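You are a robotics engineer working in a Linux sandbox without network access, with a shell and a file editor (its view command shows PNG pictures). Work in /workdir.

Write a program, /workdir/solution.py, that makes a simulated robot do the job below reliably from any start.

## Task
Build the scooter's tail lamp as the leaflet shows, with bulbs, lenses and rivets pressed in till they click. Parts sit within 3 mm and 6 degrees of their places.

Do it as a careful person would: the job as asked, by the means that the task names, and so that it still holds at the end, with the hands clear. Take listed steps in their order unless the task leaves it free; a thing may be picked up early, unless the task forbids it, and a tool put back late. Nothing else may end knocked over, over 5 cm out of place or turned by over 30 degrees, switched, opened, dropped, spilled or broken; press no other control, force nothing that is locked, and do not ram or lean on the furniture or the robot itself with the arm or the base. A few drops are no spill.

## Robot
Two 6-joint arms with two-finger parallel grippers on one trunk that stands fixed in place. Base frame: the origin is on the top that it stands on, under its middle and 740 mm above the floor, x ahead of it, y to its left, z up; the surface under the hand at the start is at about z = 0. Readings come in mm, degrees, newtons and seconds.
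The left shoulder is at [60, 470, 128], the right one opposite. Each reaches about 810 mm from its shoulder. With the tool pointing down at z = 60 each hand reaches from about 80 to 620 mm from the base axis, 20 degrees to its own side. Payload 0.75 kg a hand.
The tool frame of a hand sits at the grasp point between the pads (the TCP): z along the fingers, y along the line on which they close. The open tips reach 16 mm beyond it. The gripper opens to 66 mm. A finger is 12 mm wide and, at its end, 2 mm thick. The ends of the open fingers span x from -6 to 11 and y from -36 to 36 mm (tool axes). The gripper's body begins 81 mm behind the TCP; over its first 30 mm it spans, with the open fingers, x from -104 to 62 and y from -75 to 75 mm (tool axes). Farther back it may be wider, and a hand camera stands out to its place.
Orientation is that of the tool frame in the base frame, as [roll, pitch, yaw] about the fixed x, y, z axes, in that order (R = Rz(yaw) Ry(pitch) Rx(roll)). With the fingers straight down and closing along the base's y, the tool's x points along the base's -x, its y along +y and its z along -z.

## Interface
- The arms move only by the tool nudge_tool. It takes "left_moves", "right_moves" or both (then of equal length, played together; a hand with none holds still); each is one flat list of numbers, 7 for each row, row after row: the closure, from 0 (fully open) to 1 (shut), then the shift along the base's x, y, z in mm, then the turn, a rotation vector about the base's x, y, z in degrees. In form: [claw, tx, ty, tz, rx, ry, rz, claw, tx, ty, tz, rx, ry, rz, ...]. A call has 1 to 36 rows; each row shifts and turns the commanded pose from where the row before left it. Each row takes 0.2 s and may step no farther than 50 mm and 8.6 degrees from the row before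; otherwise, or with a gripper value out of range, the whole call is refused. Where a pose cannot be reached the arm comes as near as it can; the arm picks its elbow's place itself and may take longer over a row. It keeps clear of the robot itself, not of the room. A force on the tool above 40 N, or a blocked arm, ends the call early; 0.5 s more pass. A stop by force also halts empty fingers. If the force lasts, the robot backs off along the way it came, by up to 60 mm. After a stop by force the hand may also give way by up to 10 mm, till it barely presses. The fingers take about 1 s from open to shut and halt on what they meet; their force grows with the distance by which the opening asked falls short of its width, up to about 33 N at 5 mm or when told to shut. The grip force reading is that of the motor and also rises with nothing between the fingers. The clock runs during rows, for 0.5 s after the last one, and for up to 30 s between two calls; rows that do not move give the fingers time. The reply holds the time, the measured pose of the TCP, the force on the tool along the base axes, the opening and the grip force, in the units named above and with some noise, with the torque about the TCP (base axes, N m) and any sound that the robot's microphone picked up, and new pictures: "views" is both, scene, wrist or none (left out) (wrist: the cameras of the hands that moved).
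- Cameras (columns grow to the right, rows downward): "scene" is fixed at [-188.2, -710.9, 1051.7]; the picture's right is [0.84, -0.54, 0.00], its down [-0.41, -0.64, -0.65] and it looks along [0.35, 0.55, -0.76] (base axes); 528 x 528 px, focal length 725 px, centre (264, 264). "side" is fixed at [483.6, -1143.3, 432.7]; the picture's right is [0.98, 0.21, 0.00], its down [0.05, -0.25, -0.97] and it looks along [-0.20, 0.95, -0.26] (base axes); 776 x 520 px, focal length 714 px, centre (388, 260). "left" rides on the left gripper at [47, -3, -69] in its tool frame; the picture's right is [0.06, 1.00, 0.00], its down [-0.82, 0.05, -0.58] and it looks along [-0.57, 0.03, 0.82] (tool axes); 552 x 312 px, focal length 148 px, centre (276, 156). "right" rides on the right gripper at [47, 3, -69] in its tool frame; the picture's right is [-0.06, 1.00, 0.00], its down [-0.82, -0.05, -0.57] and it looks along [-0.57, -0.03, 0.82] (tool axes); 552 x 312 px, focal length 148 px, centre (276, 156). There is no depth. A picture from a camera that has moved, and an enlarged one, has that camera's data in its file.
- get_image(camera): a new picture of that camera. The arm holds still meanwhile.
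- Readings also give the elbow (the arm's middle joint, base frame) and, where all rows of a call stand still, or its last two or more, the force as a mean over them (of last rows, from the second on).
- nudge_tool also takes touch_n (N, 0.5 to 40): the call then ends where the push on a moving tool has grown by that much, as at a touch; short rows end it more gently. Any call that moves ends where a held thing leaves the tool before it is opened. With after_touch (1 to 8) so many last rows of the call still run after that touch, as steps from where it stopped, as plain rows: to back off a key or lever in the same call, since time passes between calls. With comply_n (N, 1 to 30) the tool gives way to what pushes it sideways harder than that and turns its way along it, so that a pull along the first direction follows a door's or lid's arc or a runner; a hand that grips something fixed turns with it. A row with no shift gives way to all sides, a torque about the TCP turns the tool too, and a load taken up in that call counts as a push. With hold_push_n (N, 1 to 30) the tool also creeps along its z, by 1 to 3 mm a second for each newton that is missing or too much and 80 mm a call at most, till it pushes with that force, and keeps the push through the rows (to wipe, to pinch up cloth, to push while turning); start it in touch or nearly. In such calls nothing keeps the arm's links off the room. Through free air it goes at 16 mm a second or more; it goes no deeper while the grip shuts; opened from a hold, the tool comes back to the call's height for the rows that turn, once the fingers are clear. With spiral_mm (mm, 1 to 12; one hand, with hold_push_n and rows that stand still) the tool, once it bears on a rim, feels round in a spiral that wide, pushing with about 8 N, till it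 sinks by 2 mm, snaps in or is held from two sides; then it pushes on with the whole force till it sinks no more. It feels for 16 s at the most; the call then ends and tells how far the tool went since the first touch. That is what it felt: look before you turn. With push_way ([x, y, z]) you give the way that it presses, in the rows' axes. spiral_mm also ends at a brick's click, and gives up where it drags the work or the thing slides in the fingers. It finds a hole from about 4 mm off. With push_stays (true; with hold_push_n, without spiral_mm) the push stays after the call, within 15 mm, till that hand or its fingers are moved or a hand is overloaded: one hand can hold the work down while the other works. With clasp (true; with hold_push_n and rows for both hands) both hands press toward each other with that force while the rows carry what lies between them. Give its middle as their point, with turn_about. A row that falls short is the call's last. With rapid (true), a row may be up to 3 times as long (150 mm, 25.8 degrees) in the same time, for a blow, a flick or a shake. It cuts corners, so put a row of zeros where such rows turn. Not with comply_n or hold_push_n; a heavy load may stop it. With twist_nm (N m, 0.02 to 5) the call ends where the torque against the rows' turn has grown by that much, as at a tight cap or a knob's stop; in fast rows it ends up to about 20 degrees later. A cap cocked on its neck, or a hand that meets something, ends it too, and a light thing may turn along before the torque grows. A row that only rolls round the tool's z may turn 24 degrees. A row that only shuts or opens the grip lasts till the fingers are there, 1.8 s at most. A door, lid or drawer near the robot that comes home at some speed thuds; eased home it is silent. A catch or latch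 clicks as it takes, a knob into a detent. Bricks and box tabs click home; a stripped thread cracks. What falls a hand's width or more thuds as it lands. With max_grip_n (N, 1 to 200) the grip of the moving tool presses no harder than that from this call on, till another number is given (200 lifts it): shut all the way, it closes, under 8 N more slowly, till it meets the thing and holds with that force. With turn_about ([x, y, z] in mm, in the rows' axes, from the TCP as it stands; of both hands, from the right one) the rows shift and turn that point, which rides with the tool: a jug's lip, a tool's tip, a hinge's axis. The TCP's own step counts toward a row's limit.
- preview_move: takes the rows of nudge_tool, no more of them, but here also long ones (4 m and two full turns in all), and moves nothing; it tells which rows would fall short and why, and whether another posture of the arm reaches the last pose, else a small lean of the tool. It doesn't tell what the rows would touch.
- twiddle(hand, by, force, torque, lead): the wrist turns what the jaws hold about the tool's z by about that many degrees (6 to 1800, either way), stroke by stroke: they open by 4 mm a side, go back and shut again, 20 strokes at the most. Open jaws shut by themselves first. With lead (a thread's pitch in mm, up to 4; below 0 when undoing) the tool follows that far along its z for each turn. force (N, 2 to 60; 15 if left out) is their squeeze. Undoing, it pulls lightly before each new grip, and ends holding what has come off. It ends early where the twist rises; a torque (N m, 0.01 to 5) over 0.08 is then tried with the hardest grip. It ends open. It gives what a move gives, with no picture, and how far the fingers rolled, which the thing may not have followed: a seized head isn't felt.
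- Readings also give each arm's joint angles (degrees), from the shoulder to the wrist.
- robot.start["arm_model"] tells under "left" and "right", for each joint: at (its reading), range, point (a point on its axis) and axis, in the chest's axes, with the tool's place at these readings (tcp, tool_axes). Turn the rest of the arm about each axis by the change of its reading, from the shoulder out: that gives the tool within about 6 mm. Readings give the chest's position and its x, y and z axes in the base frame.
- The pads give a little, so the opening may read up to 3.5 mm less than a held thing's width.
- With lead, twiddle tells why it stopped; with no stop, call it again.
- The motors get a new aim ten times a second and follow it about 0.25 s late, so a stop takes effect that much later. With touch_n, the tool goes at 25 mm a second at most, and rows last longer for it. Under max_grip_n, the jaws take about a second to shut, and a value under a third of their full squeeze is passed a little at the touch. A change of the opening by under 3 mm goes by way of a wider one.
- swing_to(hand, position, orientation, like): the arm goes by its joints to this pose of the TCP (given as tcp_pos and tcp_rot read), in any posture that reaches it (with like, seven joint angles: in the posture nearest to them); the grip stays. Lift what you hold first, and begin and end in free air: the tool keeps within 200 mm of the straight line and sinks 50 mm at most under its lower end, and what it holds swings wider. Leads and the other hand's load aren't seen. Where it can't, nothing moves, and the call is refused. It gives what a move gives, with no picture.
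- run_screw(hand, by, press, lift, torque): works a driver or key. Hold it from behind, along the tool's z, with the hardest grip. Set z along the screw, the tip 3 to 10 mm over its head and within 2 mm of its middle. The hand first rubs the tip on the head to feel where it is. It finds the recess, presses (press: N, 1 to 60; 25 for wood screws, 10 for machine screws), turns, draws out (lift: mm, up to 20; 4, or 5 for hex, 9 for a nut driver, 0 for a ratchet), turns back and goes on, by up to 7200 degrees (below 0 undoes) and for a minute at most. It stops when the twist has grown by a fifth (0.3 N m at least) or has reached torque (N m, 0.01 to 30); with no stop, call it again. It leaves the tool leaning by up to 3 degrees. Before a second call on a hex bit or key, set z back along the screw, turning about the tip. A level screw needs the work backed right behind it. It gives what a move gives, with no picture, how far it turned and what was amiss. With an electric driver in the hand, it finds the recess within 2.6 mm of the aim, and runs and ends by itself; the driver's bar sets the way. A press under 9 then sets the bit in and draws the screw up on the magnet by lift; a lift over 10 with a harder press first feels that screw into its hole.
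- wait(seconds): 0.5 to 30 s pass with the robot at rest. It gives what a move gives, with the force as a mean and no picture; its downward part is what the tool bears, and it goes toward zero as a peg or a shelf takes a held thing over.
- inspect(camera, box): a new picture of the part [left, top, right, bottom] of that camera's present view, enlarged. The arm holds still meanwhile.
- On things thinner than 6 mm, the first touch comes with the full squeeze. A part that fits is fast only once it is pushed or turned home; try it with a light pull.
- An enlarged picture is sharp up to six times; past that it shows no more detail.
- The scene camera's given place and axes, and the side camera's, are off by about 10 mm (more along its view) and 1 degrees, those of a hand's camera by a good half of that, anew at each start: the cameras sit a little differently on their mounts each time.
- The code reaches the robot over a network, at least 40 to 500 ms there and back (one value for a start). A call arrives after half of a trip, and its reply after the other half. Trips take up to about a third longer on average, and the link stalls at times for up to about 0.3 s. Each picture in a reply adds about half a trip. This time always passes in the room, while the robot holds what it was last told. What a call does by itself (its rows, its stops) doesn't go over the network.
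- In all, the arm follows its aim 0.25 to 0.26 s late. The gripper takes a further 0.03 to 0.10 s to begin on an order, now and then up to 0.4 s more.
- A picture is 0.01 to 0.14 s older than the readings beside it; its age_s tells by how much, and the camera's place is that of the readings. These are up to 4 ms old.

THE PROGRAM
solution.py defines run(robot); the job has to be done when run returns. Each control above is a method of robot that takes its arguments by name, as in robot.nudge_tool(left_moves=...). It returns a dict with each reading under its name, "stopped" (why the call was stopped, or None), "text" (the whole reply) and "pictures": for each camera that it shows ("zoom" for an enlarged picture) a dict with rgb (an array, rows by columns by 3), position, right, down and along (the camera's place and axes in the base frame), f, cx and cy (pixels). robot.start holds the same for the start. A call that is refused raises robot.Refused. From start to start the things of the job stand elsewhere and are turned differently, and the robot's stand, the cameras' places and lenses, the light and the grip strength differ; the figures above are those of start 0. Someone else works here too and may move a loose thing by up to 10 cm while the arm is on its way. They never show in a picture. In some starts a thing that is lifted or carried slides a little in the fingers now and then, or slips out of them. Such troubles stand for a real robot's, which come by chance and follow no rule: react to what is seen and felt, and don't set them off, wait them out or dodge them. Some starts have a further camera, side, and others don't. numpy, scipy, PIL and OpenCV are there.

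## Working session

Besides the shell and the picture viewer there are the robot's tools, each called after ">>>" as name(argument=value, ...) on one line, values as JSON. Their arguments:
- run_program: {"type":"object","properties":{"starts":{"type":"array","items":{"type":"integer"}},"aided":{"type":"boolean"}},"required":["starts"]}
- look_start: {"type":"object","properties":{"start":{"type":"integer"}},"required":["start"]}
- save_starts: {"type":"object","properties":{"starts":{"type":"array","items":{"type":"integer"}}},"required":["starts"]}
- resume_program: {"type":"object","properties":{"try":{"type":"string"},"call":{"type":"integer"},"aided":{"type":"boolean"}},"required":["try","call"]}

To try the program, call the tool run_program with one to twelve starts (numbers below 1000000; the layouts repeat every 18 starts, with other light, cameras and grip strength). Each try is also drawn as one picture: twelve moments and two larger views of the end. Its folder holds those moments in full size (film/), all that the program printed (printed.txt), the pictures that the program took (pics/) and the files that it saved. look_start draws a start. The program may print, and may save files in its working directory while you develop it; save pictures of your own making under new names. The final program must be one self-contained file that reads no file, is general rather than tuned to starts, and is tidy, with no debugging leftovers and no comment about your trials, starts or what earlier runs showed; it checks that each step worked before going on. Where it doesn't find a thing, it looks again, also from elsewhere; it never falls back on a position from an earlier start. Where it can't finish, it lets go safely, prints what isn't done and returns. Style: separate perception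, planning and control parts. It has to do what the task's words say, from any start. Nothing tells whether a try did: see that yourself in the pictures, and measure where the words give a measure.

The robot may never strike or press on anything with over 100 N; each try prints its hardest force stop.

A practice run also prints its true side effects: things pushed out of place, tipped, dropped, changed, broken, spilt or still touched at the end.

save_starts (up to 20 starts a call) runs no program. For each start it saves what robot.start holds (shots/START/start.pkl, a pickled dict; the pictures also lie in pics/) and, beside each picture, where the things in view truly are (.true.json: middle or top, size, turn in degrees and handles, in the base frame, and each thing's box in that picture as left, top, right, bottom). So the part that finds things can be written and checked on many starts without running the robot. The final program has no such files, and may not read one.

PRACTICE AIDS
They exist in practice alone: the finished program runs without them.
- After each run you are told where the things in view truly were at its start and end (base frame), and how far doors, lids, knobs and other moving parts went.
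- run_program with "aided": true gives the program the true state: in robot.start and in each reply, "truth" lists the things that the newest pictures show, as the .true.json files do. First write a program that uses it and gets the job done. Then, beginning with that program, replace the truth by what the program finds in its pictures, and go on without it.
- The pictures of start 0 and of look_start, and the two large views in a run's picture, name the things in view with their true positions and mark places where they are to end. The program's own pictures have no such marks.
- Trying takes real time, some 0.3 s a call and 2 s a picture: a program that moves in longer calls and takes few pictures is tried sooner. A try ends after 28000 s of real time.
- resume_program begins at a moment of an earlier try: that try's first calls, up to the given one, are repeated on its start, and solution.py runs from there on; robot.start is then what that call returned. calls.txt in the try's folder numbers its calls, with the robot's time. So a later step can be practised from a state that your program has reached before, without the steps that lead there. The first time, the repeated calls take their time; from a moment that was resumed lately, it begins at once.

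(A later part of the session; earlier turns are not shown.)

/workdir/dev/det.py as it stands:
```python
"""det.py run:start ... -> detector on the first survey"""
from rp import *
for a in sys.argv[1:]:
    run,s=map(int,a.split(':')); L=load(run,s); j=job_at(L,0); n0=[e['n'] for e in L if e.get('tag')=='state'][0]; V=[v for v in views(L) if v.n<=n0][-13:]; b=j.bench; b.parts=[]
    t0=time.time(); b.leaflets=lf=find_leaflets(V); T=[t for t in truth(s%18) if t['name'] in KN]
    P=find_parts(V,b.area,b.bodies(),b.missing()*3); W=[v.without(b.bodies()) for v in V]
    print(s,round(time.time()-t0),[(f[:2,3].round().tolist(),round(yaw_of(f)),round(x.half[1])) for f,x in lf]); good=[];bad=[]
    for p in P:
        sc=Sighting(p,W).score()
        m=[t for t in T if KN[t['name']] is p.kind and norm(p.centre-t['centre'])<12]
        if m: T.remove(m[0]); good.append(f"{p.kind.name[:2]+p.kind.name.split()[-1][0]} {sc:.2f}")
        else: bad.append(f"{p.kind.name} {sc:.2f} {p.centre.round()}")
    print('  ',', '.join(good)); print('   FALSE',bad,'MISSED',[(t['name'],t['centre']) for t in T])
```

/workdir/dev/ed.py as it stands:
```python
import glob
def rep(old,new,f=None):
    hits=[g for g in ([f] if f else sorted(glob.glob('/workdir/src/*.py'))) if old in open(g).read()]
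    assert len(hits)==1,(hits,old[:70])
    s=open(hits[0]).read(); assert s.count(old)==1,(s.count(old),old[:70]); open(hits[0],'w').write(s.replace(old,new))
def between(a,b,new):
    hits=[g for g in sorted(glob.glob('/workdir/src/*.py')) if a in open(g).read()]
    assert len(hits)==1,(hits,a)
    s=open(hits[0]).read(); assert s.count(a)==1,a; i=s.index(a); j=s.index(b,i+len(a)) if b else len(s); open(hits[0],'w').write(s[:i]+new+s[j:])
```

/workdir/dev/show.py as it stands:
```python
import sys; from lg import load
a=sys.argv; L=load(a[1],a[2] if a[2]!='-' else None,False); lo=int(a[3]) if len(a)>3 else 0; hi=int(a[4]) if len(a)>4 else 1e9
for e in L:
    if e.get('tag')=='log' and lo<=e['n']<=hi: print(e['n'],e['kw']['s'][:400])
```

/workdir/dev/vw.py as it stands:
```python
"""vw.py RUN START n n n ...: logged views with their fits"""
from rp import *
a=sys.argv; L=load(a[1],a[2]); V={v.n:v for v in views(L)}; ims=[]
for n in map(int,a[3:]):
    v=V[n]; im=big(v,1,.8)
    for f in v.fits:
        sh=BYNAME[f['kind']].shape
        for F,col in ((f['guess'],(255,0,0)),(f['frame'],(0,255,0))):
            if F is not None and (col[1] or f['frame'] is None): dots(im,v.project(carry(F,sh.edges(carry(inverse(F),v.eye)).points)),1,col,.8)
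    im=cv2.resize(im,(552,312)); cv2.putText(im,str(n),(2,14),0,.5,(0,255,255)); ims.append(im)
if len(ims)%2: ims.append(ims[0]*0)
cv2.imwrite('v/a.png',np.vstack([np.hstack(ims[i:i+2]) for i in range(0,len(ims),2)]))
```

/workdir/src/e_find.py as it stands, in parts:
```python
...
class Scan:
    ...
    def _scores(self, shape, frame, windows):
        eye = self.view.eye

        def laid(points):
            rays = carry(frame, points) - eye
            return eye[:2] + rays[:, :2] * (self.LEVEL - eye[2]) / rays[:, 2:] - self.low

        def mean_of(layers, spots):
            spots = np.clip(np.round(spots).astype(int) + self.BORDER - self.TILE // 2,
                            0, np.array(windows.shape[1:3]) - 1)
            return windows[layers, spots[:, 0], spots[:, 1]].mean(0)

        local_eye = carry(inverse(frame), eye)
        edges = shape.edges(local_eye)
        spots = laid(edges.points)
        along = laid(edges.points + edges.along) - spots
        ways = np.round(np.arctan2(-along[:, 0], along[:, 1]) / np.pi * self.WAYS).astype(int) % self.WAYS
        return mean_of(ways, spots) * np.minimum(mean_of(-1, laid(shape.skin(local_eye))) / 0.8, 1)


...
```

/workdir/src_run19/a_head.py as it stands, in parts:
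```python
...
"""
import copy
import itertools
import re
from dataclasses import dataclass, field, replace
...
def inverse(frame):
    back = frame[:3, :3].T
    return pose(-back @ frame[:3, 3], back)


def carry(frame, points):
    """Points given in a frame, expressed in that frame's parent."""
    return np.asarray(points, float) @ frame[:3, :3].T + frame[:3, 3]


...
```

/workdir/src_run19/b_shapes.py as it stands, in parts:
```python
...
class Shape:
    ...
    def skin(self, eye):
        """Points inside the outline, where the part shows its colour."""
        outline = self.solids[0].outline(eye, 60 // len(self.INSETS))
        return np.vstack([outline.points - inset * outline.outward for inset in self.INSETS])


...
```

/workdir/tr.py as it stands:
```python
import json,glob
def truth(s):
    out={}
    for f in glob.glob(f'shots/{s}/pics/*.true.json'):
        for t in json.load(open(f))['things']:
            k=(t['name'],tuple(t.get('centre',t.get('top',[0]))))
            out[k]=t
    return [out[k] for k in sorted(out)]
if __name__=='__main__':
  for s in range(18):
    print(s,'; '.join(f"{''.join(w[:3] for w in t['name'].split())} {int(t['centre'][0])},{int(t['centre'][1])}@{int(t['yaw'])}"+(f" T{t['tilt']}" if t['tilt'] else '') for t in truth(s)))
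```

>>> run_program(starts=[63,64,65,66,67,68,70,71,75,87])

```text
start 63: the simulator could not run this start; take another

start 64: the simulator could not run this start; take another

start 65: the simulator could not run this start; take another

start 66: the simulator could not run this start; take another

start 67: the program ran to its end; ended at 722 s after 307 calls; force stops 0; side effects: none; picture: runs/020_start67/film.png
truly, at the start (base frame, mm): long reflector middle [358.0, -67.0, 10.0], turned -34.0 degrees; round reflector middle [195.0, 54.0, 10.0], turned -68.0 degrees; round reflector middle [284.0, 264.0, 10.0], turned 93.0 degrees; black lamp surround middle [470.0, -22.0, 7.0], turned -95.0 degrees; clear stop bulb middle [153.0, -96.0, 21.0], turned -38.0 degrees; clear stop bulb middle [417.0, -321.0, 21.0], turned 17.0 degrees; orange indicator bulb middle [458.0, -323.0, 19.0], turned -13.0 degrees; orange indicator bulb middle [425.0, -208.0, 19.0], turned -30.0 degrees; red lens middle [366.0, 113.0, 24.0], turned 101.0 degrees; orange lens middle [131.0, 155.0, 24.0], turned 175.0 degrees; orange lens middle [195.0, 237.0, 24.0], turned -84.0 degrees; push rivet middle [223.0, -160.0, 12.0], turned -39.0 degrees; push rivet middle [270.0, 140.0, 12.0], turned -9.0 degrees; bulb board middle [304.0, -255.0, 10.0], turned -90.0 degrees; large lapped valve middle [274.0, -405.0, 40.0], turned -90.0 degrees; red rubber seal middle [380.0, -433.0, 14.0], turned -90.0 degrees
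truly, at the end (base frame, mm): long reflector middle [263.0, -40.0, 44.0], turned 90.0 degrees; round reflector middle [263.0, -116.0, 44.0], turned -143.0 degrees; round reflector middle [263.0, 37.0, 44.0], turned 79.0 degrees; black lamp surround middle [263.0, -40.0, 41.0], turned -90.0 degrees; clear stop bulb middle [263.0, -60.0, 57.0], turned -90.0 degrees; clear stop bulb middle [263.0, -20.0, 57.0], turned 90.0 degrees; orange indicator bulb middle [263.0, -116.0, 55.0], turned 90.0 degrees; orange indicator bulb middle [263.0, 36.0, 55.0], turned 93.0 degrees; red lens middle [263.0, -40.0, 58.0], turned 90.0 degrees; orange lens middle [263.0, 36.0, 58.0], turned -170.0 degrees; orange lens middle [263.0, -116.0, 58.0], turned -68.0 degrees; push rivet middle [263.0, -157.0, 37.0], turned 23.0 degrees; push rivet middle [263.0, 77.0, 37.0], turned -37.0 degrees; large lapped valve middle [274.0, -405.0, 40.0], turned -90.0 degrees; small lapped valve middle [274.0, -465.0, 40.0], turned -90.0 degrees; valve block middle [249.0, -435.0, 16.0], turned -90.0 degrees
truly, parts that move: brown carton right wall turns from 90 (shut) to 0 (open) degrees: 2 at the start, 2 to 2 on the way, 2 at the end; brown carton back wall turns from 90 (shut) to 0 (open) degrees: 178 at the start, 178 to 178 on the way, 178 at the end; brown carton back top flap turns from 90 (shut) to 0 (open) degrees: 0 at the start, 0 to 0 on the way, 0 at the end; brown carton right top flap turns from 90 (shut) to 0 (open) degrees: -0 at the start, -0 to -0 on the way, -0 at the end
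The tail lamp is built.

start 68: the simulator could not run this start; take another

start 70: the program ran to its end; ended at 752 s after 313 calls; force stops 0; side effects: none; picture: runs/020_start70/film.png
truly, at the start (base frame, mm): long reflector middle [340.0, -71.0, 10.0], turned -4.0 degrees; round reflector middle [326.0, 260.0, 10.0], turned -18.0 degrees; round reflector middle [129.0, -11.0, 10.0], turned 139.0 degrees; black lamp surround middle [461.0, -195.0, 7.0], turned 96.0 degrees; clear stop bulb middle [142.0, -81.0, 21.0], turned 60.0 degrees; clear stop bulb middle [172.0, -142.0, 21.0], turned -49.0 degrees; orange indicator bulb middle [104.0, -182.0, 19.0], turned 95.0 degrees; orange indicator bulb middle [129.0, -290.0, 19.0], turned 84.0 degrees; red lens middle [426.0, 197.0, 24.0], turned 10.0 degrees; orange lens middle [183.0, 242.0, 24.0], turned 155.0 degrees; orange lens middle [411.0, 109.0, 24.0], turned 91.0 degrees; push rivet middle [188.0, -228.0, 12.0], turned 81.0 degrees; push rivet middle [229.0, -150.0, 12.0], turned 42.0 degrees; bulb board middle [304.0, -255.0, 10.0], turned -90.0 degrees; large lapped valve middle [274.0, -405.0, 40.0], turned -90.0 degrees; hollow dowel middle [225.0, -405.0, 18.0], turned -90.0 degrees
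truly, at the end (base frame, mm): long reflector middle [263.0, -39.0, 44.0], turned 90.0 degrees; round reflector middle [263.0, 36.0, 44.0], turned -31.0 degrees; round reflector middle [264.0, -116.0, 44.0], turned -157.0 degrees; black lamp surround middle [263.0, -40.0, 41.0], turned 90.0 degrees; clear stop bulb middle [263.0, -60.0, 57.0], turned 90.0 degrees; clear stop bulb middle [263.0, -20.0, 57.0], turned -90.0 degrees; orange indicator bulb middle [263.0, 36.0, 55.0], turned 91.0 degrees; orange indicator bulb middle [263.0, -116.0, 55.0], turned 90.0 degrees; red lens middle [263.0, -40.0, 58.0], turned -90.0 degrees; orange lens middle [263.0, 36.0, 58.0], turned 156.0 degrees; orange lens middle [263.0, -116.0, 58.0], turned 68.0 degrees; push rivet middle [263.0, 77.0, 37.0], turned 111.0 degrees; push rivet middle [263.0, -157.0, 37.0], turned 119.0 degrees; large lapped valve middle [274.0, -405.0, 40.0], turned -90.0 degrees; small lapped valve middle [274.0, -465.0, 40.0], turned -90.0 degrees; piston box middle [275.0, 460.0, 25.0], turned -86.0 degrees
truly, parts that move: brown carton back top flap turns from 90 (shut) to 0 (open) degrees: 0 at the start, 0 to 0 on the way, 0 at the end
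Setback: stopped in row 12 (left hand): the held thing left the tool; the commanded pose is now the measured o
The tail lamp is built.

start 71: the simulator could not run this start; take another

start 75: the program did not end by itself; ended at 173 s after 73 calls; force stops 0; side effects: none; picture: runs/020_start75/film.png
truly, at the start (base frame, mm): long reflector middle [137.0, 37.0, 10.0], turned 3.0 degrees; round reflector middle [82.0, 102.0, 10.0], turned 162.0 degrees; round reflector middle [329.0, -100.0, 10.0], turned 33.0 degrees; black lamp surround middle [465.0, -40.0, 7.0], turned -90.0 degrees; clear stop bulb middle [423.0, -273.0, 21.0], turned -53.0 degrees; clear stop bulb middle [119.0, -57.0, 21.0], turned 83.0 degrees; orange indicator bulb middle [290.0, -346.0, 19.0], turned -34.0 degrees; orange indicator bulb middle [115.0, -123.0, 19.0], turned 24.0 degrees; red lens middle [357.0, 165.0, 24.0], turned 159.0 degrees; orange lens middle [143.0, 200.0, 24.0], turned -163.0 degrees; orange lens middle [360.0, 18.0, 24.0], turned -10.0 degrees; push rivet middle [389.0, -178.0, 12.0], turned 139.0 degrees; push rivet middle [366.0, -48.0, 12.0], turned 28.0 degrees; bulb board middle [303.0, -255.0, 10.0], turned -90.0 degrees; large lapped valve middle [274.0, -405.0, 40.0], turned -90.0 degrees; red rubber seal middle [380.0, -433.0, 14.0], turned -90.0 degrees
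truly, at the end (base frame, mm): long reflector middle [137.0, 37.0, 10.0], turned 3.0 degrees; round reflector middle [82.0, 102.0, 10.0], turned 162.0 degrees; round reflector middle [329.0, -100.0, 10.0], turned 33.0 degrees; black lamp surround middle [465.0, -40.0, 7.0], turned -90.0 degrees; clear stop bulb middle [423.0, -273.0, 21.0], turned -53.0 degrees; clear stop bulb middle [119.0, -57.0, 21.0], turned 83.0 degrees; orange indicator bulb middle [290.0, -346.0, 19.0], turned -34.0 degrees; orange indicator bulb middle [115.0, -123.0, 19.0], turned 24.0 degrees; red lens middle [357.0, 165.0, 24.0], turned 159.0 degrees; orange lens middle [143.0, 200.0, 24.0], turned -163.0 degrees; orange lens middle [360.0, 18.0, 24.0], turned -10.0 degrees; push rivet middle [389.0, -178.0, 12.0], turned 139.0 degrees; push rivet middle [366.0, -48.0, 12.0], turned 28.0 degrees; large lapped valve middle [274.0, -405.0, 40.0], turned -90.0 degrees; small lapped valve middle [274.0, -465.0, 40.0], turned -90.0 degrees; valve block middle [249.0, -435.0, 16.0], turned -90.0 degrees

start 87: the simulator could not run this start; take another
```

```bash
cd /workdir; ls -d runs/020*; ls -la runs/020_start75 runs/020_start67; tail -5 runs/020_start75/calls.txt | cut -c1-200; cat runs/020_start75/printed.txt; ./py dev/show.py 20 75; df -h /workdir /tmp; free -m; du -sh runs
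```

```text
runs/020_start63
runs/020_start64
runs/020_start65
runs/020_start66
runs/020_start67
runs/020_start68
runs/020_start70
runs/020_start71
runs/020_start75
runs/020_start87
runs/020_start67:
total 26408
drwxr-xr-x  4 agent agent     4096 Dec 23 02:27 .
drwxr-xr-x 67 agent agent     4096 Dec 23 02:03 ..
-rw-r--r--  1 agent agent     6672 Jan  1  1970 calls.txt
drwxr-xr-x  2 agent agent     4096 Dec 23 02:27 film
-rw-r--r--  1 agent agent  1386849 Jan  1  1970 film.png
-rw-r--r--  1 agent agent 25510674 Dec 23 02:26 log.pkl
drwxr-xr-x  2 agent agent    12288 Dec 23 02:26 pics
-rw-r--r--  1 agent agent       24 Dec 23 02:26 printed.txt
-rw-r--r--  1 agent agent   101884 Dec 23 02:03 solution.py

runs/020_start75:
total 16428
drwxr-xr-x  4 agent agent     4096 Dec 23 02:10 .
drwxr-xr-x 67 agent agent     4096 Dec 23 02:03 ..
-rw-r--r--  1 agent agent     1452 Jan  1  1970 calls.txt
drwxr-xr-x  2 agent agent     4096 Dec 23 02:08 film
-rw-r--r--  1 agent agent  1376778 Jan  1  1970 film.png
-rw-r--r--  1 agent agent 15316952 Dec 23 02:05 log.pkl
drwxr-xr-x  2 agent agent     4096 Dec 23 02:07 pics
-rw-r--r--  1 agent agent        0 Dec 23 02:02 printed.txt
-rw-r--r--  1 agent agent   101884 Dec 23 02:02 solution.py
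69 165.3 s inspect
70 168.5 s nudge_tool
71 169.0 s inspect
72 172.2 s nudge_tool
73 172.7 s inspect
46 housing 261.3 -41.3 -1.5 90.0 [10, 10]
Filesystem      Size  Used Avail Use% Mounted on
/dev/vda        252G  5.3G   76G   7% /
/dev/vda        252G  5.3G   76G   7% /
               total        used        free      shared  buff/cache   available
Mem:            3984         385        3516          13         303        3599
Swap:              0           0           0
3.2G	runs
```

```bash
cd /workdir && ./py dev/show.py 20 70 | grep -B6 -A22 PRINT | cut -c1-160 | head -40; ./py dev/show.py 20 67 | grep -A3 -B3 "pressed orange bulb"
```

```text
183 inhand 0.2 0.2 -0.3 -0.2 -0.2 0.2 sup 0.95/0.95/0.71#13
188 pressed orange bulb err 0.2 0.2 0.7 u -76 uv -0.2 0.3 right ['snap']
191 sits orange bulb sup 0.96/0.96/0.96#1
191 == orange lens
194 locate 0.2 0.1 0.6 0.0 -0.0 0.0 z -0.7 like 0.87 sup 1.00/1.00/1.00#2
196 took left 181 242 23 lean 20 cost 5.0 w 44.8
198 PRINT Setback: stopped in row 12 (left hand): the held thing left the tool; the commanded pose is now the measured one
202 == orange lens
204 locate -0.3 -1.6 3.3 -0.0 -0.0 -0.0 z -0.6 like 0.85 sup 0.94/0.94/0.94#2
206 took left 410 110 23 lean 20 cost 4.2 w 44.8
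209 inhand -1.2 -0.0 0.2 -0.4 -0.1 0.1 sup 0.93/0.93/0.93#1
217 pressed orange lens err -0.4 0.2 -0.1 u 76 uv -0.2 -0.3 left []
219 inhand 0.1 -0.1 -0.1 -0.1 -0.3 -0.0 sup 0.80/0.80/0.80#1
224 pressed orange lens err -0.5 -0.2 0.3 u -76 uv -0.5 0.0 left ['snap']
227 sits orange lens sup 0.86/0.86/0.86#1
227 == orange lens
231 find 2 views want 1 got 1 [('orange lens', '207 176 21', '0', '0.72')]
233 locate 0.6 -0.8 2.0 0.0 -0.0 0.0 z -0.5 like 0.82 sup 1.00/1.00/1.00#2
235 took left 208 175 23 lean 10 cost 2.6 w 44.2
238 inhand 0.4 0.0 -0.3 -0.3 0.5 0.1 sup 0.93/0.93/0.93#1
244 pressed orange lens err -0.5 0.2 0.3 u 76 uv -0.3 -0.4 left ['snap']
247 sits orange lens sup 0.97/0.97/0.97#1
247 == red lens
249 locate 0.3 -1.2 1.4 0.0 0.0 -0.3 z -0.6 like 0.97 sup 0.85/0.85/0.83#2
251 took left 424 198 23 lean 10 cost 3.0 w 45.0
254 inhand 0.1 0.1 -1.1 0.1 0.2 -0.1 sup 0.83/0.83/0.83#1
259 pressed red lens err -0.6 0.2 1.3 u -0 uv -0.6 -0.2 left ['snap']
262 sits red lens sup 0.88/0.88/0.88#1
262 == surround
--
312 sits surround sup 0.77/0.77/0.77#1
312 sits red lens sup 1.00/1.00/1.00#1
312 sits orange lens sup 0.97/0.97/0.97#1
312 sits rivet sup 0.76/0.76/0.76#1
312 sits rivet sup 0.67/0.67/0.67#1
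312 sits orange lens sup 0.87/0.87/0.87#1
313 PRINT The tail lamp is built.
313 cpu 169
158 locate 0.4 -1.1 -1.3 -0.0 0.0 166.8 z -1.6 like 1.00 sup 0.95/0.95/0.74#14
160 took right 461 -321 16 lean 10 cost 8.1 w 13.7
163 inhand 0.7 0.1 -1.1 0.7 -0.1 -0.2 sup 1.00/1.00/0.92#13
168 pressed orange bulb err 0.1 -0.8 0.9 u -76 uv -0.1 -0.8 right ['snap']
171 sits orange bulb sup 1.00/1.00/1.00#1
171 == orange bulb
173 locate 1.5 1.2 0.6 -0.0 0.0 150.5 z -1.0 like 1.00 sup 0.98/1.00/0.80#14
175 took right 427 -207 17 lean 10 cost 8.3 w 13.9
178 inhand -0.7 -0.1 -0.7 -1.5 1.2 0.9 sup 1.00/1.00/0.90#13
184 inhand -0.0 0.0 0.0 0.3 0.0 -0.0 sup 1.00/1.00/0.92#13
189 pressed orange bulb err 0.0 0.6 0.4 u 76 uv -0.4 0.5 right ['snap']
192 sits orange bulb sup 1.00/1.00/1.00#1
192 == orange lens
195 locate 0.6 -0.2 3.9 -0.0 0.0 -0.0 z -1.1 like 0.96 sup 1.00/1.00/1.00#2
```

```bash
cd /workdir && cat > /tmp/e.py <<'E'
from ed import *
rep('import copy\n','import copy\nimport functools\n')
rep('''        local_eye = carry(inverse(frame), eye)
        edges = shape.edges(local_eye)
''','''        edges, skin = self._looks(shape, tuple(np.round(carry(inverse(frame), eye) / 40) * 40))
''')
rep('''laid(shape.skin(local_eye))) / 0.8, 1)
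''','''laid(skin)) / 0.8, 1)

    @staticmethod
    @functools.lru_cache(maxsize=1000)
    def _looks(shape, eye):
        return shape.edges(np.array(eye)), shape.skin(np.array(eye))
''')
E
./py /tmp/e.py; ./build final; ./py /tmp/m.py | cut -c1-150 | head -18; (./py dev/det.py 19:54 19:55 19:56 19:58 20:67 > /tmp/r0.txt & ./py dev/det.py 19:59 19:60 19:61 19:62 20:70 > /tmp/r1.txt; wait); cat /tmp/r[01].txt
```

```text
views 262 260
2.802596092224121
parts 340 264
13 23.717962980270386
         6260741 function calls (6256697 primitive calls) in 20.908 seconds

   Ordered by: cumulative time
   List reduced from 300 to 22 due to restriction <22>

   ncalls  tottime  percall  cumtime  percall filename:lineno(function)
        1    0.006    0.006   20.909   20.909 /workdir/solution.py:1123(find_parts)
      104    0.222    0.002   12.093    0.116 /workdir/solution.py:1062(candidates)
    14468    0.644    0.000   10.637    0.001 /workdir/solution.py:1082(_scores)
    28936    3.692    0.000    6.817    0.000 /workdir/solution.py:1089(mean_of)
      102    0.005    0.000    6.321    0.062 /workdir/solution.py:1109(__init__)
      260    0.328    0.001    6.098    0.023 /workdir/solution.py:798(fit_edges)
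     2939    0.074    0.000    5.088    0.002 /workdir/solution.py:291(edges)
     5853    0.517    0.000    3.115    0.001 /workdir/solution.py:248(outline)
54 19 [([534.0, -466.0], 0, 28), ([544.0, 33.0], -3, 216)]
   rel 0.88, sus 0.87, orl 0.80, lor 0.88, clb 1.00, orl 0.78, clb 0.95, ror 0.88, ror 0.83, orb 1.00, orb 0.93, rir 0.95, rir 0.94
   FALSE [] MISSED []
55 18 [([542.0, -38.0], 0, 215), ([540.0, -462.0], 0, 30)]
   sus 0.92, rel 0.82, orl 0.84, lor 0.86, orl 0.75, clb 0.99, clb 0.99, ror 0.83, ror 0.81, orb 0.98, orb 0.98, rir 0.96, rir 0.96
   FALSE [] MISSED []
56 20 [([538.0, -461.0], 0, 29), ([517.0, -59.0], 1, 216)]
   rel 0.94, sus 0.85, orl 0.94, lor 0.95, ror 0.99, orl 0.78, clb 1.00, ror 0.92, clb 0.96, orb 0.99, orb 0.99, rir 1.00, rir 0.87
   FALSE [] MISSED []
58 21 [([533.0, -436.0], 0, 51), ([533.0, -13.0], 1, 213)]
   sus 0.87, lor 0.89, rel 0.72, ror 0.95, clb 1.00, orl 0.74, clb 0.97, ror 0.84, orl 0.64, rir 0.96, orb 0.90, orb 0.91, rir 0.92
   FALSE [] MISSED []
67 21 [([539.0, -460.0], 0, 30), ([540.0, 54.0], 2, 217)]
   sus 0.90, orl 0.97, rel 0.78, orl 0.84, ror 0.94, lor 0.80, clb 0.98, clb 0.97, ror 0.89, orb 0.98, rir 0.96, orb 0.86, rir 0.80
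   FALSE [] MISSED []
59 21 [([548.0, -436.0], 0, 60), ([546.0, 3.0], -3, 219)]
   sus 0.89, rel 0.86, orl 0.92, orl 0.82, lor 0.81, ror 0.95, clb 0.90, orb 1.00, clb 0.89, ror 0.80, orb 0.93, rir 0.92, rir 0.89
   FALSE [] MISSED []
60 18 [([535.0, -460.0], 0, 31), ([538.0, -43.0], 2, 214)]
   sus 0.93, rel 0.93, lor 0.97, orl 0.89, orl 0.83, ror 0.93, clb 1.00, clb 0.99, ror 0.87, orb 0.99, rir 1.00, rir 0.97, orb 0.93
   FALSE [] MISSED []
61 22 [([541.0, -462.0], 0, 29), ([517.0, -61.0], -2, 189)]
   rel 0.87, sus 0.85, orl 0.84, ror 1.00, orl 0.77, lor 0.82, clb 0.99, ror 0.86, orb 0.96, orb 0.90, clb 0.87, rir 0.96, rir 0.91
   FALSE ['long reflector 0.47 [ 548. -272.   11.]'] MISSED []
62 19 [([549.0, -126.0], 0, 212), ([537.0, -459.0], -1, 27)]
   sus 0.94, rel 0.88, orl 0.96, orl 0.86, clb 1.00, clb 1.00, ror 0.92, lor 0.79, ror 0.83, orb 0.98, orb 0.96, rir 0.99, rir 0.90
   FALSE [] MISSED []
70 21 [([539.0, -462.0], 0, 32), ([541.0, -13.0], -2, 213)]
   sus 0.84, rel 0.80, orl 0.85, orl 0.81, lor 0.88, ror 0.96, clb 1.00, clb 0.99, ror 0.88, orb 0.99, rir 1.00, orb 0.95, rir 0.97
   FALSE [] MISSED []
```

```bash
cd /workdir && ./py dev/rp.py 20 67 174 192; ./py dev/vw.py 20 67 173 178 184 192
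```

```text
174 r 13 sum [  2.3   1.2 -39.1] pad [ 426.9 -206.3   27.8] w 29.7 F [-1. -0.  0.] q [38. 33. 87. -7. 53. 43.]  
175 r 3 sum [0. 0. 0.] pad [ 426.7 -205.6   27.8] w 13.9 F [1. 1. 0.] q [38. 33. 87. -7. 53. 42.]  
175     took right 427 -207 17 lean 10 cost 8.3 w 13.9
176 r 10 sum [-1.3  0.7 60.4] pad [ 425.8 -205.8   85.8] w 13.9 F [-1. -1. -2.] q [38. 28. 82. -6. 63. 41.]  
177 r 25 sum [-164.   244.2    7.2] pad [261.3  38.   88.5] w 13.9 F [-1. -2. -1.] q [ 65.  48.  49.   9.  78. -56.]  
178     inhand -0.7 -0.1 -0.7 -1.5 1.2 0.9 sup 1.00/1.00/0.90#13
179 r 5 sum [  0.3  -0.3 -14.3] pad [264.6  37.2  72.6] w 13.9 F [ 0.  1. -1.] q [ 65.  48.  53.   9.  73. -57.]  
180 r 2 sum [0. 0. 0.] pad [264.5  37.1  73. ] w 13.9 F [ 1.  1. -1.] q [ 65.  48.  53.   9.  73. -57.]  
181 r 6 sum [ 0.1  0.2 -7.5] pad [264.1  37.6  70.4] w 13.9 F [1. 0. 2.] q [ 65.  47.  54.   9.  72. -58.]  
182 r 7 sum [ 0.   0.3 22. ] pad [265.4  38.9  89.3] w 13.9 F [3. 5. 1.] q [ 65.  47.  51.   9.  75. -57.]  
183 r 7 sum [-0.3 -0.9 -1.2] pad [264.5  37.3  87.5] w 13.9 F [1. 2. 1.] q [ 65.  47.  52.   9.  75. -57.]  
184     inhand -0.0 0.0 0.0 0.3 0.0 -0.0 sup 1.00/1.00/0.92#13
185 r 5 sum [  0.2   0.4 -13.2] pad [263.9  36.2  74.2] w 13.9 F [-1. -2. -1.] q [ 65.  47.  53.  10.  73. -58.]  
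186 r 7 sum [ 0.2  0.3 -7.5] pad [263.7  36.6  67.7] w 13.7 F [ 1.  1. -0.] q [ 65.  48.  54.  10.  72. -58.]  
187 r 4 sum [ 0.   0.1 -4.4] pad [263.1  36.4  63.9] w 13.7 F [-1. -2.  1.] q [ 65.  48.  54.  10.  72. -58.]  
188 r 4 sum [ -2.   -5.3 -17.8] pad [263.3  36.4  63.1] w 13.7 F [ 0. -1.  9.] q [ 65.  48.  54.  10.  72. -58.] snap 
189 r 3 sum [ 1.6  5.  18.1] pad [263.2  36.3  63.1] w 13.7 F [2. 4. 2.] q [ 65.  48.  55.  10.  72. -58.]  
189     pressed orange bulb err 0.0 0.6 0.4 u 76 uv -0.4 0.5 right ['snap']
190 r 3 sum [0. 0. 0.] pad [263.2  36.3  63.1] w 21.8 F [-1. -1. -0.] q [ 65.  48.  55.  10.  72. -58.]  
191 r 8 sum [-0.6 -1.1 33.7] pad [264.   36.9  96.6] w 21.8 F [1. 2. 1.] q [ 65.  47.  50.   9.  77. -57.]  
192     sits orange bulb sup 1.00/1.00/1.00#1
192     == orange lens
```

```bash
cd /workdir && ./build
```

```text
(no output)
```

>>> run_program(starts=[81,82,83,84,86,89,93,105])

```text
start 81: the program ran to its end; ended at 731 s after 320 calls; force stops 0; side effects: none; picture: runs/021_start81/film.png
truly, at the start (base frame, mm): long reflector middle [160.0, -327.0, 10.0], turned -4.0 degrees; round reflector middle [381.0, -154.0, 10.0], turned -21.0 degrees; round reflector middle [146.0, 29.0, 10.0], turned -158.0 degrees; black lamp surround middle [465.0, -40.0, 7.0], turned -90.0 degrees; clear stop bulb middle [306.0, -3.0, 21.0], turned -89.0 degrees; clear stop bulb middle [188.0, -145.0, 21.0], turned -152.0 degrees; orange indicator bulb middle [435.0, -279.0, 19.0], turned 65.0 degrees; orange indicator bulb middle [278.0, -235.0, 27.0], turned 143.0 degrees; red lens middle [321.0, 81.0, 24.0], turned 137.0 degrees; orange lens middle [302.0, 277.0, 24.0], turned 146.0 degrees; orange lens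 middle [458.0, 155.0, 24.0], turned -138.0 degrees; push rivet middle [384.0, -71.0, 12.0], turned 134.0 degrees; push rivet middle [447.0, -226.0, 12.0], turned 15.0 degrees; large lapped valve middle [274.0, -405.0, 40.0], turned -90.0 degrees; bulb board middle [304.0, -249.0, 10.0], turned -91.0 degrees; small lapped valve middle [274.0, -465.0, 40.0], turned -90.0 degrees
truly, at the end (base frame, mm): long reflector middle [264.0, -40.0, 44.0], turned -90.0 degrees; round reflector middle [263.0, -115.0, 44.0], turned -6.0 degrees; round reflector middle [263.0, 36.0, 44.0], turned -114.0 degrees; black lamp surround middle [263.0, -40.0, 41.0], turned -90.0 degrees; clear stop bulb middle [263.0, -60.0, 57.0], turned -90.0 degrees; clear stop bulb middle [263.0, -20.0, 57.0], turned -90.0 degrees; orange indicator bulb middle [263.0, 36.0, 55.0], turned 90.0 degrees; orange indicator bulb middle [263.0, -116.0, 55.0], turned 90.0 degrees; red lens middle [263.0, -40.0, 58.0], turned 90.0 degrees; orange lens middle [263.0, 36.0, 58.0], turned 102.0 degrees; orange lens middle [263.0, -116.0, 58.0], turned -168.0 degrees; push rivet middle [263.0, 77.0, 37.0], turned 104.0 degrees; push rivet middle [263.0, -157.0, 37.0], turned 75.0 degrees; large lapped valve middle [274.0, -405.0, 40.0], turned -90.0 degrees; small lapped valve middle [274.0, -465.0, 40.0], turned -90.0 degrees; piston box middle [275.0, 460.0, 25.0], turned -86.0 degrees
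truly, parts that move: brown carton back top flap turns from 90 (shut) to 0 (open) degrees: 0 at the start, 0 to 0 on the way, 0 at the end
The tail lamp is built.

start 82: the program ran to its end; ended at 636 s after 307 calls; force stops 0; side effects: none; picture: runs/021_start82/film.png
truly, at the start (base frame, mm): long reflector middle [377.0, 149.0, 10.0], turned 12.0 degrees; round reflector middle [225.0, 72.0, 10.0], turned -17.0 degrees; round reflector middle [455.0, 218.0, 10.0], turned -99.0 degrees; black lamp surround middle [463.0, -83.0, 7.0], turned -92.0 degrees; clear stop bulb middle [137.0, -124.0, 21.0], turned 36.0 degrees; clear stop bulb middle [173.0, -280.0, 21.0], turned 177.0 degrees; orange indicator bulb middle [52.0, -76.0, 19.0], turned 142.0 degrees; orange indicator bulb middle [350.0, -27.0, 19.0], turned 139.0 degrees; red lens middle [282.0, 264.0, 24.0], turned -137.0 degrees; orange lens middle [123.0, 80.0, 24.0], turned 156.0 degrees; orange lens middle [305.0, 69.0, 24.0], turned 11.0 degrees; push rivet middle [438.0, -300.0, 12.0], turned 140.0 degrees; push rivet middle [359.0, -81.0, 12.0], turned -48.0 degrees; bulb board middle [303.0, -255.0, 10.0], turned -90.0 degrees; large lapped valve middle [274.0, -405.0, 40.0], turned -90.0 degrees; tail lamp leaflet middle [618.0, -115.0, 133.0], turned -89.0 degrees
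truly, at the end (base frame, mm): long reflector middle [263.0, -41.0, 44.0], turned -90.0 degrees; round reflector middle [263.0, -117.0, 44.0], turned -67.0 degrees; round reflector middle [264.0, 36.0, 44.0], turned -145.0 degrees; black lamp surround middle [263.0, -40.0, 41.0], turned -90.0 degrees; clear stop bulb middle [263.0, -60.0, 57.0], turned 90.0 degrees; clear stop bulb middle [263.0, -20.0, 57.0], turned -90.0 degrees; orange indicator bulb middle [263.0, -116.0, 55.0], turned 90.0 degrees; orange indicator bulb middle [263.0, 36.0, 55.0], turned 89.0 degrees; red lens middle [263.0, -40.0, 58.0], turned 90.0 degrees; orange lens middle [263.0, 36.0, 58.0], turned 171.0 degrees; orange lens middle [263.0, -116.0, 58.0], turned 86.0 degrees; push rivet middle [263.0, -157.0, 37.0], turned -160.0 degrees; push rivet middle [263.0, 77.0, 38.0], turned -61.0 degrees; large lapped valve middle [274.0, -405.0, 40.0], turned -90.0 degrees; small lapped valve middle [274.0, -465.0, 40.0], turned -90.0 degrees; piston box middle [275.0, 460.0, 25.0], turned -86.0 degrees
truly, parts that move: brown carton right top flap turns from 90 (shut) to 0 (open) degrees: -0 at the start, -0 to -0 on the way, -0 at the end
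Not done: rivet in place, but no click heard

start 83: the program ran to its end; ended at 619 s after 300 calls; force stops 0; side effects: none; picture: runs/021_start83/film.png
truly, at the start (base frame, mm): long reflector middle [173.0, 50.0, 10.0], turned 0.0 degrees; round reflector middle [310.0, 105.0, 10.0], turned 13.0 degrees; round reflector middle [256.0, 238.0, 10.0], turned 115.0 degrees; black lamp surround middle [475.0, -10.0, 7.0], turned -94.0 degrees; clear stop bulb middle [140.0, -65.0, 21.0], turned -19.0 degrees; clear stop bulb middle [380.0, -190.0, 21.0], turned 34.0 degrees; orange indicator bulb middle [401.0, -34.0, 19.0], turned 36.0 degrees; orange indicator bulb middle [490.0, -198.0, 19.0], turned 139.0 degrees; red lens middle [522.0, -269.0, 24.0], turned 169.0 degrees; orange lens middle [388.0, -105.0, 24.0], turned 73.0 degrees; orange lens middle [327.0, 312.0, 24.0], turned 18.0 degrees; push rivet middle [363.0, 14.0, 12.0], turned -49.0 degrees; push rivet middle [181.0, -161.0, 12.0], turned -45.0 degrees; bulb board middle [303.0, -255.0, 10.0], turned -90.0 degrees; large lapped valve middle [274.0, -405.0, 40.0], turned -90.0 degrees; tail lamp leaflet middle [639.0, 2.0, 133.0], turned -87.0 degrees
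truly, at the end (base frame, mm): long reflector middle [263.0, -39.0, 44.0], turned -90.0 degrees; round reflector middle [263.0, -117.0, 44.0], turned 13.0 degrees; round reflector middle [263.0, 36.0, 44.0], turned 101.0 degrees; black lamp surround middle [263.0, -40.0, 41.0], turned -90.0 degrees; clear stop bulb middle [263.0, -60.0, 57.0], turned -90.0 degrees; clear stop bulb middle [263.0, -20.0, 57.0], turned 90.0 degrees; orange indicator bulb middle [263.0, 36.0, 55.0], turned 90.0 degrees; orange indicator bulb middle [263.0, -116.0, 55.0], turned 90.0 degrees; red lens middle [263.0, -40.0, 58.0], turned -90.0 degrees; orange lens middle [263.0, 36.0, 58.0], turned 104.0 degrees; orange lens middle [263.0, -116.0, 58.0], turned -56.0 degrees; push rivet middle [263.0, 77.0, 37.0], turned -79.0 degrees; push rivet middle [263.0, -157.0, 37.0], turned -32.0 degrees; large lapped valve middle [274.0, -405.0, 40.0], turned -90.0 degrees; small lapped valve middle [274.0, -465.0, 40.0], turned -90.0 degrees; piston box middle [275.0, 460.0, 25.0], turned -86.0 degrees
truly, parts that move: brown carton right top flap turns from 90 (shut) to 0 (open) degrees: -0 at the start, -0 to -0 on the way, -0 at the end
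The tail lamp is built.

start 84: the program ran to its end; ended at 622 s after 302 calls; force stops 0; side effects: none; picture: runs/021_start84/film.png
truly, at the start (base frame, mm): long reflector middle [332.0, -66.0, 10.0], turned 128.0 degrees; round reflector middle [174.0, 29.0, 10.0], turned -46.0 degrees; round reflector middle [227.0, -154.0, 10.0], turned -172.0 degrees; black lamp surround middle [443.0, -46.0, 7.0], turned 94.0 degrees; clear stop bulb middle [436.0, -211.0, 21.0], turned -158.0 degrees; clear stop bulb middle [359.0, -147.0, 21.0], turned -1.0 degrees; orange indicator bulb middle [151.0, -58.0, 19.0], turned 83.0 degrees; orange indicator bulb middle [115.0, -70.0, 19.0], turned 106.0 degrees; red lens middle [372.0, 203.0, 24.0], turned 44.0 degrees; orange lens middle [301.0, 103.0, 24.0], turned 18.0 degrees; orange lens middle [161.0, 173.0, 24.0], turned 65.0 degrees; push rivet middle [75.0, -62.0, 12.0], turned -125.0 degrees; push rivet middle [78.0, -261.0, 12.0], turned 88.0 degrees; bulb board middle [303.0, -255.0, 10.0], turned -90.0 degrees; large lapped valve middle [274.0, -405.0, 40.0], turned -90.0 degrees; tail lamp leaflet middle [638.0, -37.0, 133.0], turned -90.0 degrees
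truly, at the end (base frame, mm): long reflector middle [263.0, -40.0, 44.0], turned 90.0 degrees; round reflector middle [263.0, 37.0, 44.0], turned -31.0 degrees; round reflector middle [263.0, -115.0, 44.0], turned -142.0 degrees; black lamp surround middle [263.0, -39.0, 41.0], turned 90.0 degrees; clear stop bulb middle [263.0, -60.0, 57.0], turned -90.0 degrees; clear stop bulb middle [263.0, -20.0, 57.0], turned 90.0 degrees; orange indicator bulb middle [263.0, -116.0, 55.0], turned 90.0 degrees; orange indicator bulb middle [263.0, 36.0, 55.0], turned 90.0 degrees; red lens middle [263.0, -40.0, 58.0], turned -90.0 degrees; orange lens middle [263.0, 36.0, 58.0], turned 77.0 degrees; orange lens middle [263.0, -116.0, 58.0], turned 34.0 degrees; push rivet middle [263.0, -157.0, 37.0], turned -169.0 degrees; push rivet middle [263.0, 77.0, 37.0], turned 85.0 degrees; large lapped valve middle [274.0, -405.0, 40.0], turned -90.0 degrees; small lapped valve middle [274.0, -465.0, 40.0], turned -90.0 degrees; piston box middle [275.0, 460.0, 25.0], turned -86.0 degrees
truly, parts that move: brown carton back wall turns from 90 (shut) to 0 (open) degrees: 178 at the start, 178 to 178 on the way, 178 at the end
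The tail lamp is built.

start 86: the program ran to its end; ended at 617 s after 302 calls; force stops 0; side effects: none; picture: runs/021_start86/film.png
truly, at the start (base frame, mm): long reflector middle [346.0, -23.0, 10.0], turned -90.0 degrees; round reflector middle [416.0, 249.0, 10.0], turned 66.0 degrees; round reflector middle [177.0, -33.0, 10.0], turned -80.0 degrees; black lamp surround middle [494.0, 27.0, 7.0], turned -94.0 degrees; clear stop bulb middle [368.0, 102.0, 21.0], turned 112.0 degrees; clear stop bulb middle [411.0, -272.0, 21.0], turned -179.0 degrees; orange indicator bulb middle [389.0, -128.0, 19.0], turned -101.0 degrees; orange indicator bulb middle [147.0, -120.0, 19.0], turned 83.0 degrees; red lens middle [330.0, 207.0, 24.0], turned 115.0 degrees; orange lens middle [214.0, 112.0, 24.0], turned -114.0 degrees; orange lens middle [244.0, 296.0, 24.0], turned -8.0 degrees; push rivet middle [432.0, -145.0, 12.0], turned -63.0 degrees; bulb board middle [303.0, -255.0, 10.0], turned -90.0 degrees; large lapped valve middle [274.0, -405.0, 40.0], turned -90.0 degrees; hollow dowel middle [225.0, -405.0, 18.0], turned -90.0 degrees; red rubber seal middle [380.0, -433.0, 14.0], turned -90.0 degrees
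truly, at the end (base frame, mm): long reflector middle [262.0, -40.0, 44.0], turned -90.0 degrees; round reflector middle [263.0, 36.0, 44.0], turned 36.0 degrees; round reflector middle [262.0, -116.0, 44.0], turned -35.0 degrees; black lamp surround middle [263.0, -40.0, 41.0], turned -90.0 degrees; clear stop bulb middle [263.0, -60.0, 57.0], turned 90.0 degrees; clear stop bulb middle [263.0, -20.0, 57.0], turned -91.0 degrees; orange indicator bulb middle [263.0, 36.0, 55.0], turned -91.0 degrees; orange indicator bulb middle [263.0, -116.0, 55.0], turned 90.0 degrees; red lens middle [263.0, -40.0, 58.0], turned 90.0 degrees; orange lens middle [263.0, 36.0, 58.0], turned -99.0 degrees; orange lens middle [263.0, -116.0, 58.0], turned -39.0 degrees; push rivet middle [263.0, -157.0, 37.0], turned 89.0 degrees; push rivet middle [263.0, 77.0, 37.0], turned -16.0 degrees; large lapped valve middle [274.0, -405.0, 40.0], turned -90.0 degrees; small lapped valve middle [274.0, -465.0, 40.0], turned -90.0 degrees; valve block middle [249.0, -435.0, 16.0], turned -90.0 degrees
truly, parts that move: brown carton right wall turns from 90 (shut) to 0 (open) degrees: 2 at the start, 2 to 2 on the way, 2 at the end; brown carton right top flap turns from 90 (shut) to 0 (open) degrees: -0 at the start, -0 to -0 on the way, -0 at the end
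Setback: the orange lens is not where it was
Setback: the rivet is not where it was
The tail lamp is built.

start 89: the program ran to its end; ended at 630 s after 303 calls; force stops 0; side effects: none; picture: runs/021_start89/film.png
truly, at the start (base frame, mm): long reflector middle [305.0, 158.0, 10.0], turned -170.0 degrees; round reflector middle [328.0, -51.0, 10.0], turned 54.0 degrees; round reflector middle [147.0, 161.0, 10.0], turned 62.0 degrees; black lamp surround middle [463.0, 1.0, 7.0], turned -95.0 degrees; clear stop bulb middle [179.0, -81.0, 21.0], turned -40.0 degrees; clear stop bulb middle [205.0, -169.0, 21.0], turned -114.0 degrees; orange indicator bulb middle [336.0, -170.0, 19.0], turned 7.0 degrees; orange indicator bulb middle [462.0, -252.0, 19.0], turned -130.0 degrees; red lens middle [352.0, 53.0, 24.0], turned -150.0 degrees; orange lens middle [478.0, 221.0, 24.0], turned -45.0 degrees; orange lens middle [284.0, 251.0, 24.0], turned 82.0 degrees; push rivet middle [390.0, -31.0, 12.0], turned 101.0 degrees; push rivet middle [217.0, -234.0, 12.0], turned -18.0 degrees; bulb board middle [304.0, -255.0, 10.0], turned -90.0 degrees; large lapped valve middle [274.0, -405.0, 40.0], turned -90.0 degrees; tail lamp leaflet middle [630.0, -49.0, 133.0], turned -86.0 degrees
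truly, at the end (base frame, mm): long reflector middle [263.0, -40.0, 44.0], turned 90.0 degrees; round reflector middle [263.0, -115.0, 44.0], turned 114.0 degrees; round reflector middle [263.0, 37.0, 44.0], turned 79.0 degrees; black lamp surround middle [263.0, -39.0, 41.0], turned -90.0 degrees; clear stop bulb middle [263.0, -20.0, 57.0], turned -90.0 degrees; clear stop bulb middle [263.0, -60.0, 57.0], turned -90.0 degrees; orange indicator bulb middle [263.0, 36.0, 55.0], turned 90.0 degrees; orange indicator bulb middle [263.0, -116.0, 55.0], turned -90.0 degrees; red lens middle [263.0, -40.0, 58.0], turned -90.0 degrees; orange lens middle [263.0, 36.0, 58.0], turned -74.0 degrees; orange lens middle [263.0, -116.0, 58.0], turned 23.0 degrees; push rivet middle [263.0, 77.0, 37.0], turned 71.0 degrees; push rivet middle [263.0, -157.0, 37.0], turned 42.0 degrees; large lapped valve middle [274.0, -405.0, 40.0], turned -90.0 degrees; small lapped valve middle [274.0, -465.0, 40.0], turned -90.0 degrees; piston box middle [275.0, 460.0, 25.0], turned -86.0 degrees
truly, parts that move: brown carton right top flap turns from 90 (shut) to 0 (open) degrees: -0 at the start, -0 to -0 on the way, -0 at the end
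The tail lamp is built.

start 93: the program ran to its end; ended at 643 s after 300 calls; force stops 0; side effects: none; picture: runs/021_start93/film.png
truly, at the start (base frame, mm): long reflector middle [137.0, 37.0, 10.0], turned 3.0 degrees; round reflector middle [82.0, 102.0, 10.0], turned 162.0 degrees; round reflector middle [329.0, -100.0, 10.0], turned 33.0 degrees; black lamp surround middle [465.0, -40.0, 7.0], turned -90.0 degrees; clear stop bulb middle [423.0, -272.0, 21.0], turned -53.0 degrees; clear stop bulb middle [119.0, -57.0, 21.0], turned 83.0 degrees; orange indicator bulb middle [290.0, -346.0, 19.0], turned -34.0 degrees; orange indicator bulb middle [115.0, -122.0, 19.0], turned 24.0 degrees; red lens middle [357.0, 166.0, 24.0], turned 159.0 degrees; orange lens middle [143.0, 200.0, 24.0], turned -163.0 degrees; orange lens middle [360.0, 18.0, 24.0], turned -10.0 degrees; push rivet middle [389.0, -178.0, 12.0], turned 139.0 degrees; push rivet middle [366.0, -48.0, 12.0], turned 28.0 degrees; bulb board middle [304.0, -255.0, 10.0], turned -90.0 degrees; large lapped valve middle [274.0, -405.0, 40.0], turned -90.0 degrees; hollow dowel middle [225.0, -405.0, 18.0], turned -90.0 degrees
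truly, at the end (base frame, mm): long reflector middle [263.0, -40.0, 44.0], turned 90.0 degrees; round reflector middle [263.0, -115.0, 44.0], turned 162.0 degrees; round reflector middle [263.0, 36.0, 44.0], turned 108.0 degrees; black lamp surround middle [263.0, -40.0, 41.0], turned -90.0 degrees; clear stop bulb middle [263.0, -60.0, 57.0], turned -90.0 degrees; clear stop bulb middle [263.0, -20.0, 57.0], turned 90.0 degrees; orange indicator bulb middle [263.0, -116.0, 55.0], turned -90.0 degrees; orange indicator bulb middle [263.0, 36.0, 55.0], turned -90.0 degrees; red lens middle [263.0, -40.0, 58.0], turned 90.0 degrees; orange lens middle [263.0, 36.0, 58.0], turned -117.0 degrees; orange lens middle [263.0, -116.0, 58.0], turned -10.0 degrees; push rivet middle [263.0, -157.0, 37.0], turned -175.0 degrees; push rivet middle [263.0, 77.0, 37.0], turned -2.0 degrees; large lapped valve middle [274.0, -405.0, 40.0], turned -90.0 degrees; small lapped valve middle [274.0, -465.0, 40.0], turned -90.0 degrees; piston box middle [275.0, 460.0, 25.0], turned -86.0 degrees
truly, parts that move: brown carton right top flap turns from 90 (shut) to 0 (open) degrees: -0 at the start, -0 to -0 on the way, -0 at the end
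Setback: the long reflector is not where it was
The tail lamp is built.

start 105: the program ran to its end; ended at 668 s after 295 calls; force stops 0; side effects: none; picture: runs/021_start105/film.png
truly, at the start (base frame, mm): long reflector middle [150.0, -29.0, 10.0], turned -36.0 degrees; round reflector middle [160.0, 105.0, 10.0], turned 145.0 degrees; round reflector middle [302.0, 166.0, 10.0], turned 19.0 degrees; black lamp surround middle [443.0, -66.0, 7.0], turned 98.0 degrees; clear stop bulb middle [288.0, -170.0, 21.0], turned -161.0 degrees; clear stop bulb middle [65.0, -334.0, 21.0], turned 144.0 degrees; orange indicator bulb middle [358.0, -161.0, 19.0], turned -118.0 degrees; orange indicator bulb middle [191.0, -215.0, 19.0], turned -111.0 degrees; red lens middle [334.0, 64.0, 24.0], turned -100.0 degrees; orange lens middle [467.0, 130.0, 24.0], turned 9.0 degrees; orange lens middle [580.0, 174.0, 24.0], turned 107.0 degrees; push rivet middle [470.0, -342.0, 12.0], turned 73.0 degrees; push rivet middle [144.0, -130.0, 12.0], turned -180.0 degrees; bulb board middle [303.0, -255.0, 10.0], turned -90.0 degrees; large lapped valve middle [274.0, -405.0, 40.0], turned -90.0 degrees; hollow dowel middle [225.0, -405.0, 18.0], turned -90.0 degrees
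truly, at the end (base frame, mm): long reflector middle [263.0, -40.0, 44.0], turned -90.0 degrees; round reflector middle [263.0, -116.0, 44.0], turned 131.0 degrees; round reflector middle [263.0, 36.0, 44.0], turned 4.0 degrees; black lamp surround middle [263.0, -40.0, 41.0], turned 90.0 degrees; clear stop bulb middle [263.0, -20.0, 57.0], turned -90.0 degrees; clear stop bulb middle [263.0, -60.0, 57.0], turned 90.0 degrees; orange indicator bulb middle [263.0, 36.0, 55.0], turned -90.0 degrees; orange indicator bulb middle [263.0, -116.0, 55.0], turned -88.0 degrees; red lens middle [263.0, -40.0, 58.0], turned -90.0 degrees; orange lens middle [263.0, 36.0, 58.0], turned -6.0 degrees; orange lens middle [263.0, -116.0, 58.0], turned 48.0 degrees; push rivet middle [263.0, -157.0, 37.0], turned 164.0 degrees; push rivet middle [263.0, 77.0, 37.0], turned 168.0 degrees; large lapped valve middle [274.0, -405.0, 40.0], turned -90.0 degrees; small lapped valve middle [274.0, -465.0, 40.0], turned -90.0 degrees; piston box middle [275.0, 460.0, 25.0], turned -86.0 degrees
truly, parts that move: brown carton right top flap turns from 90 (shut) to 0 (open) degrees: -0 at the start, -0 to -0 on the way, -0 at the end
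The tail lamp is built.
```

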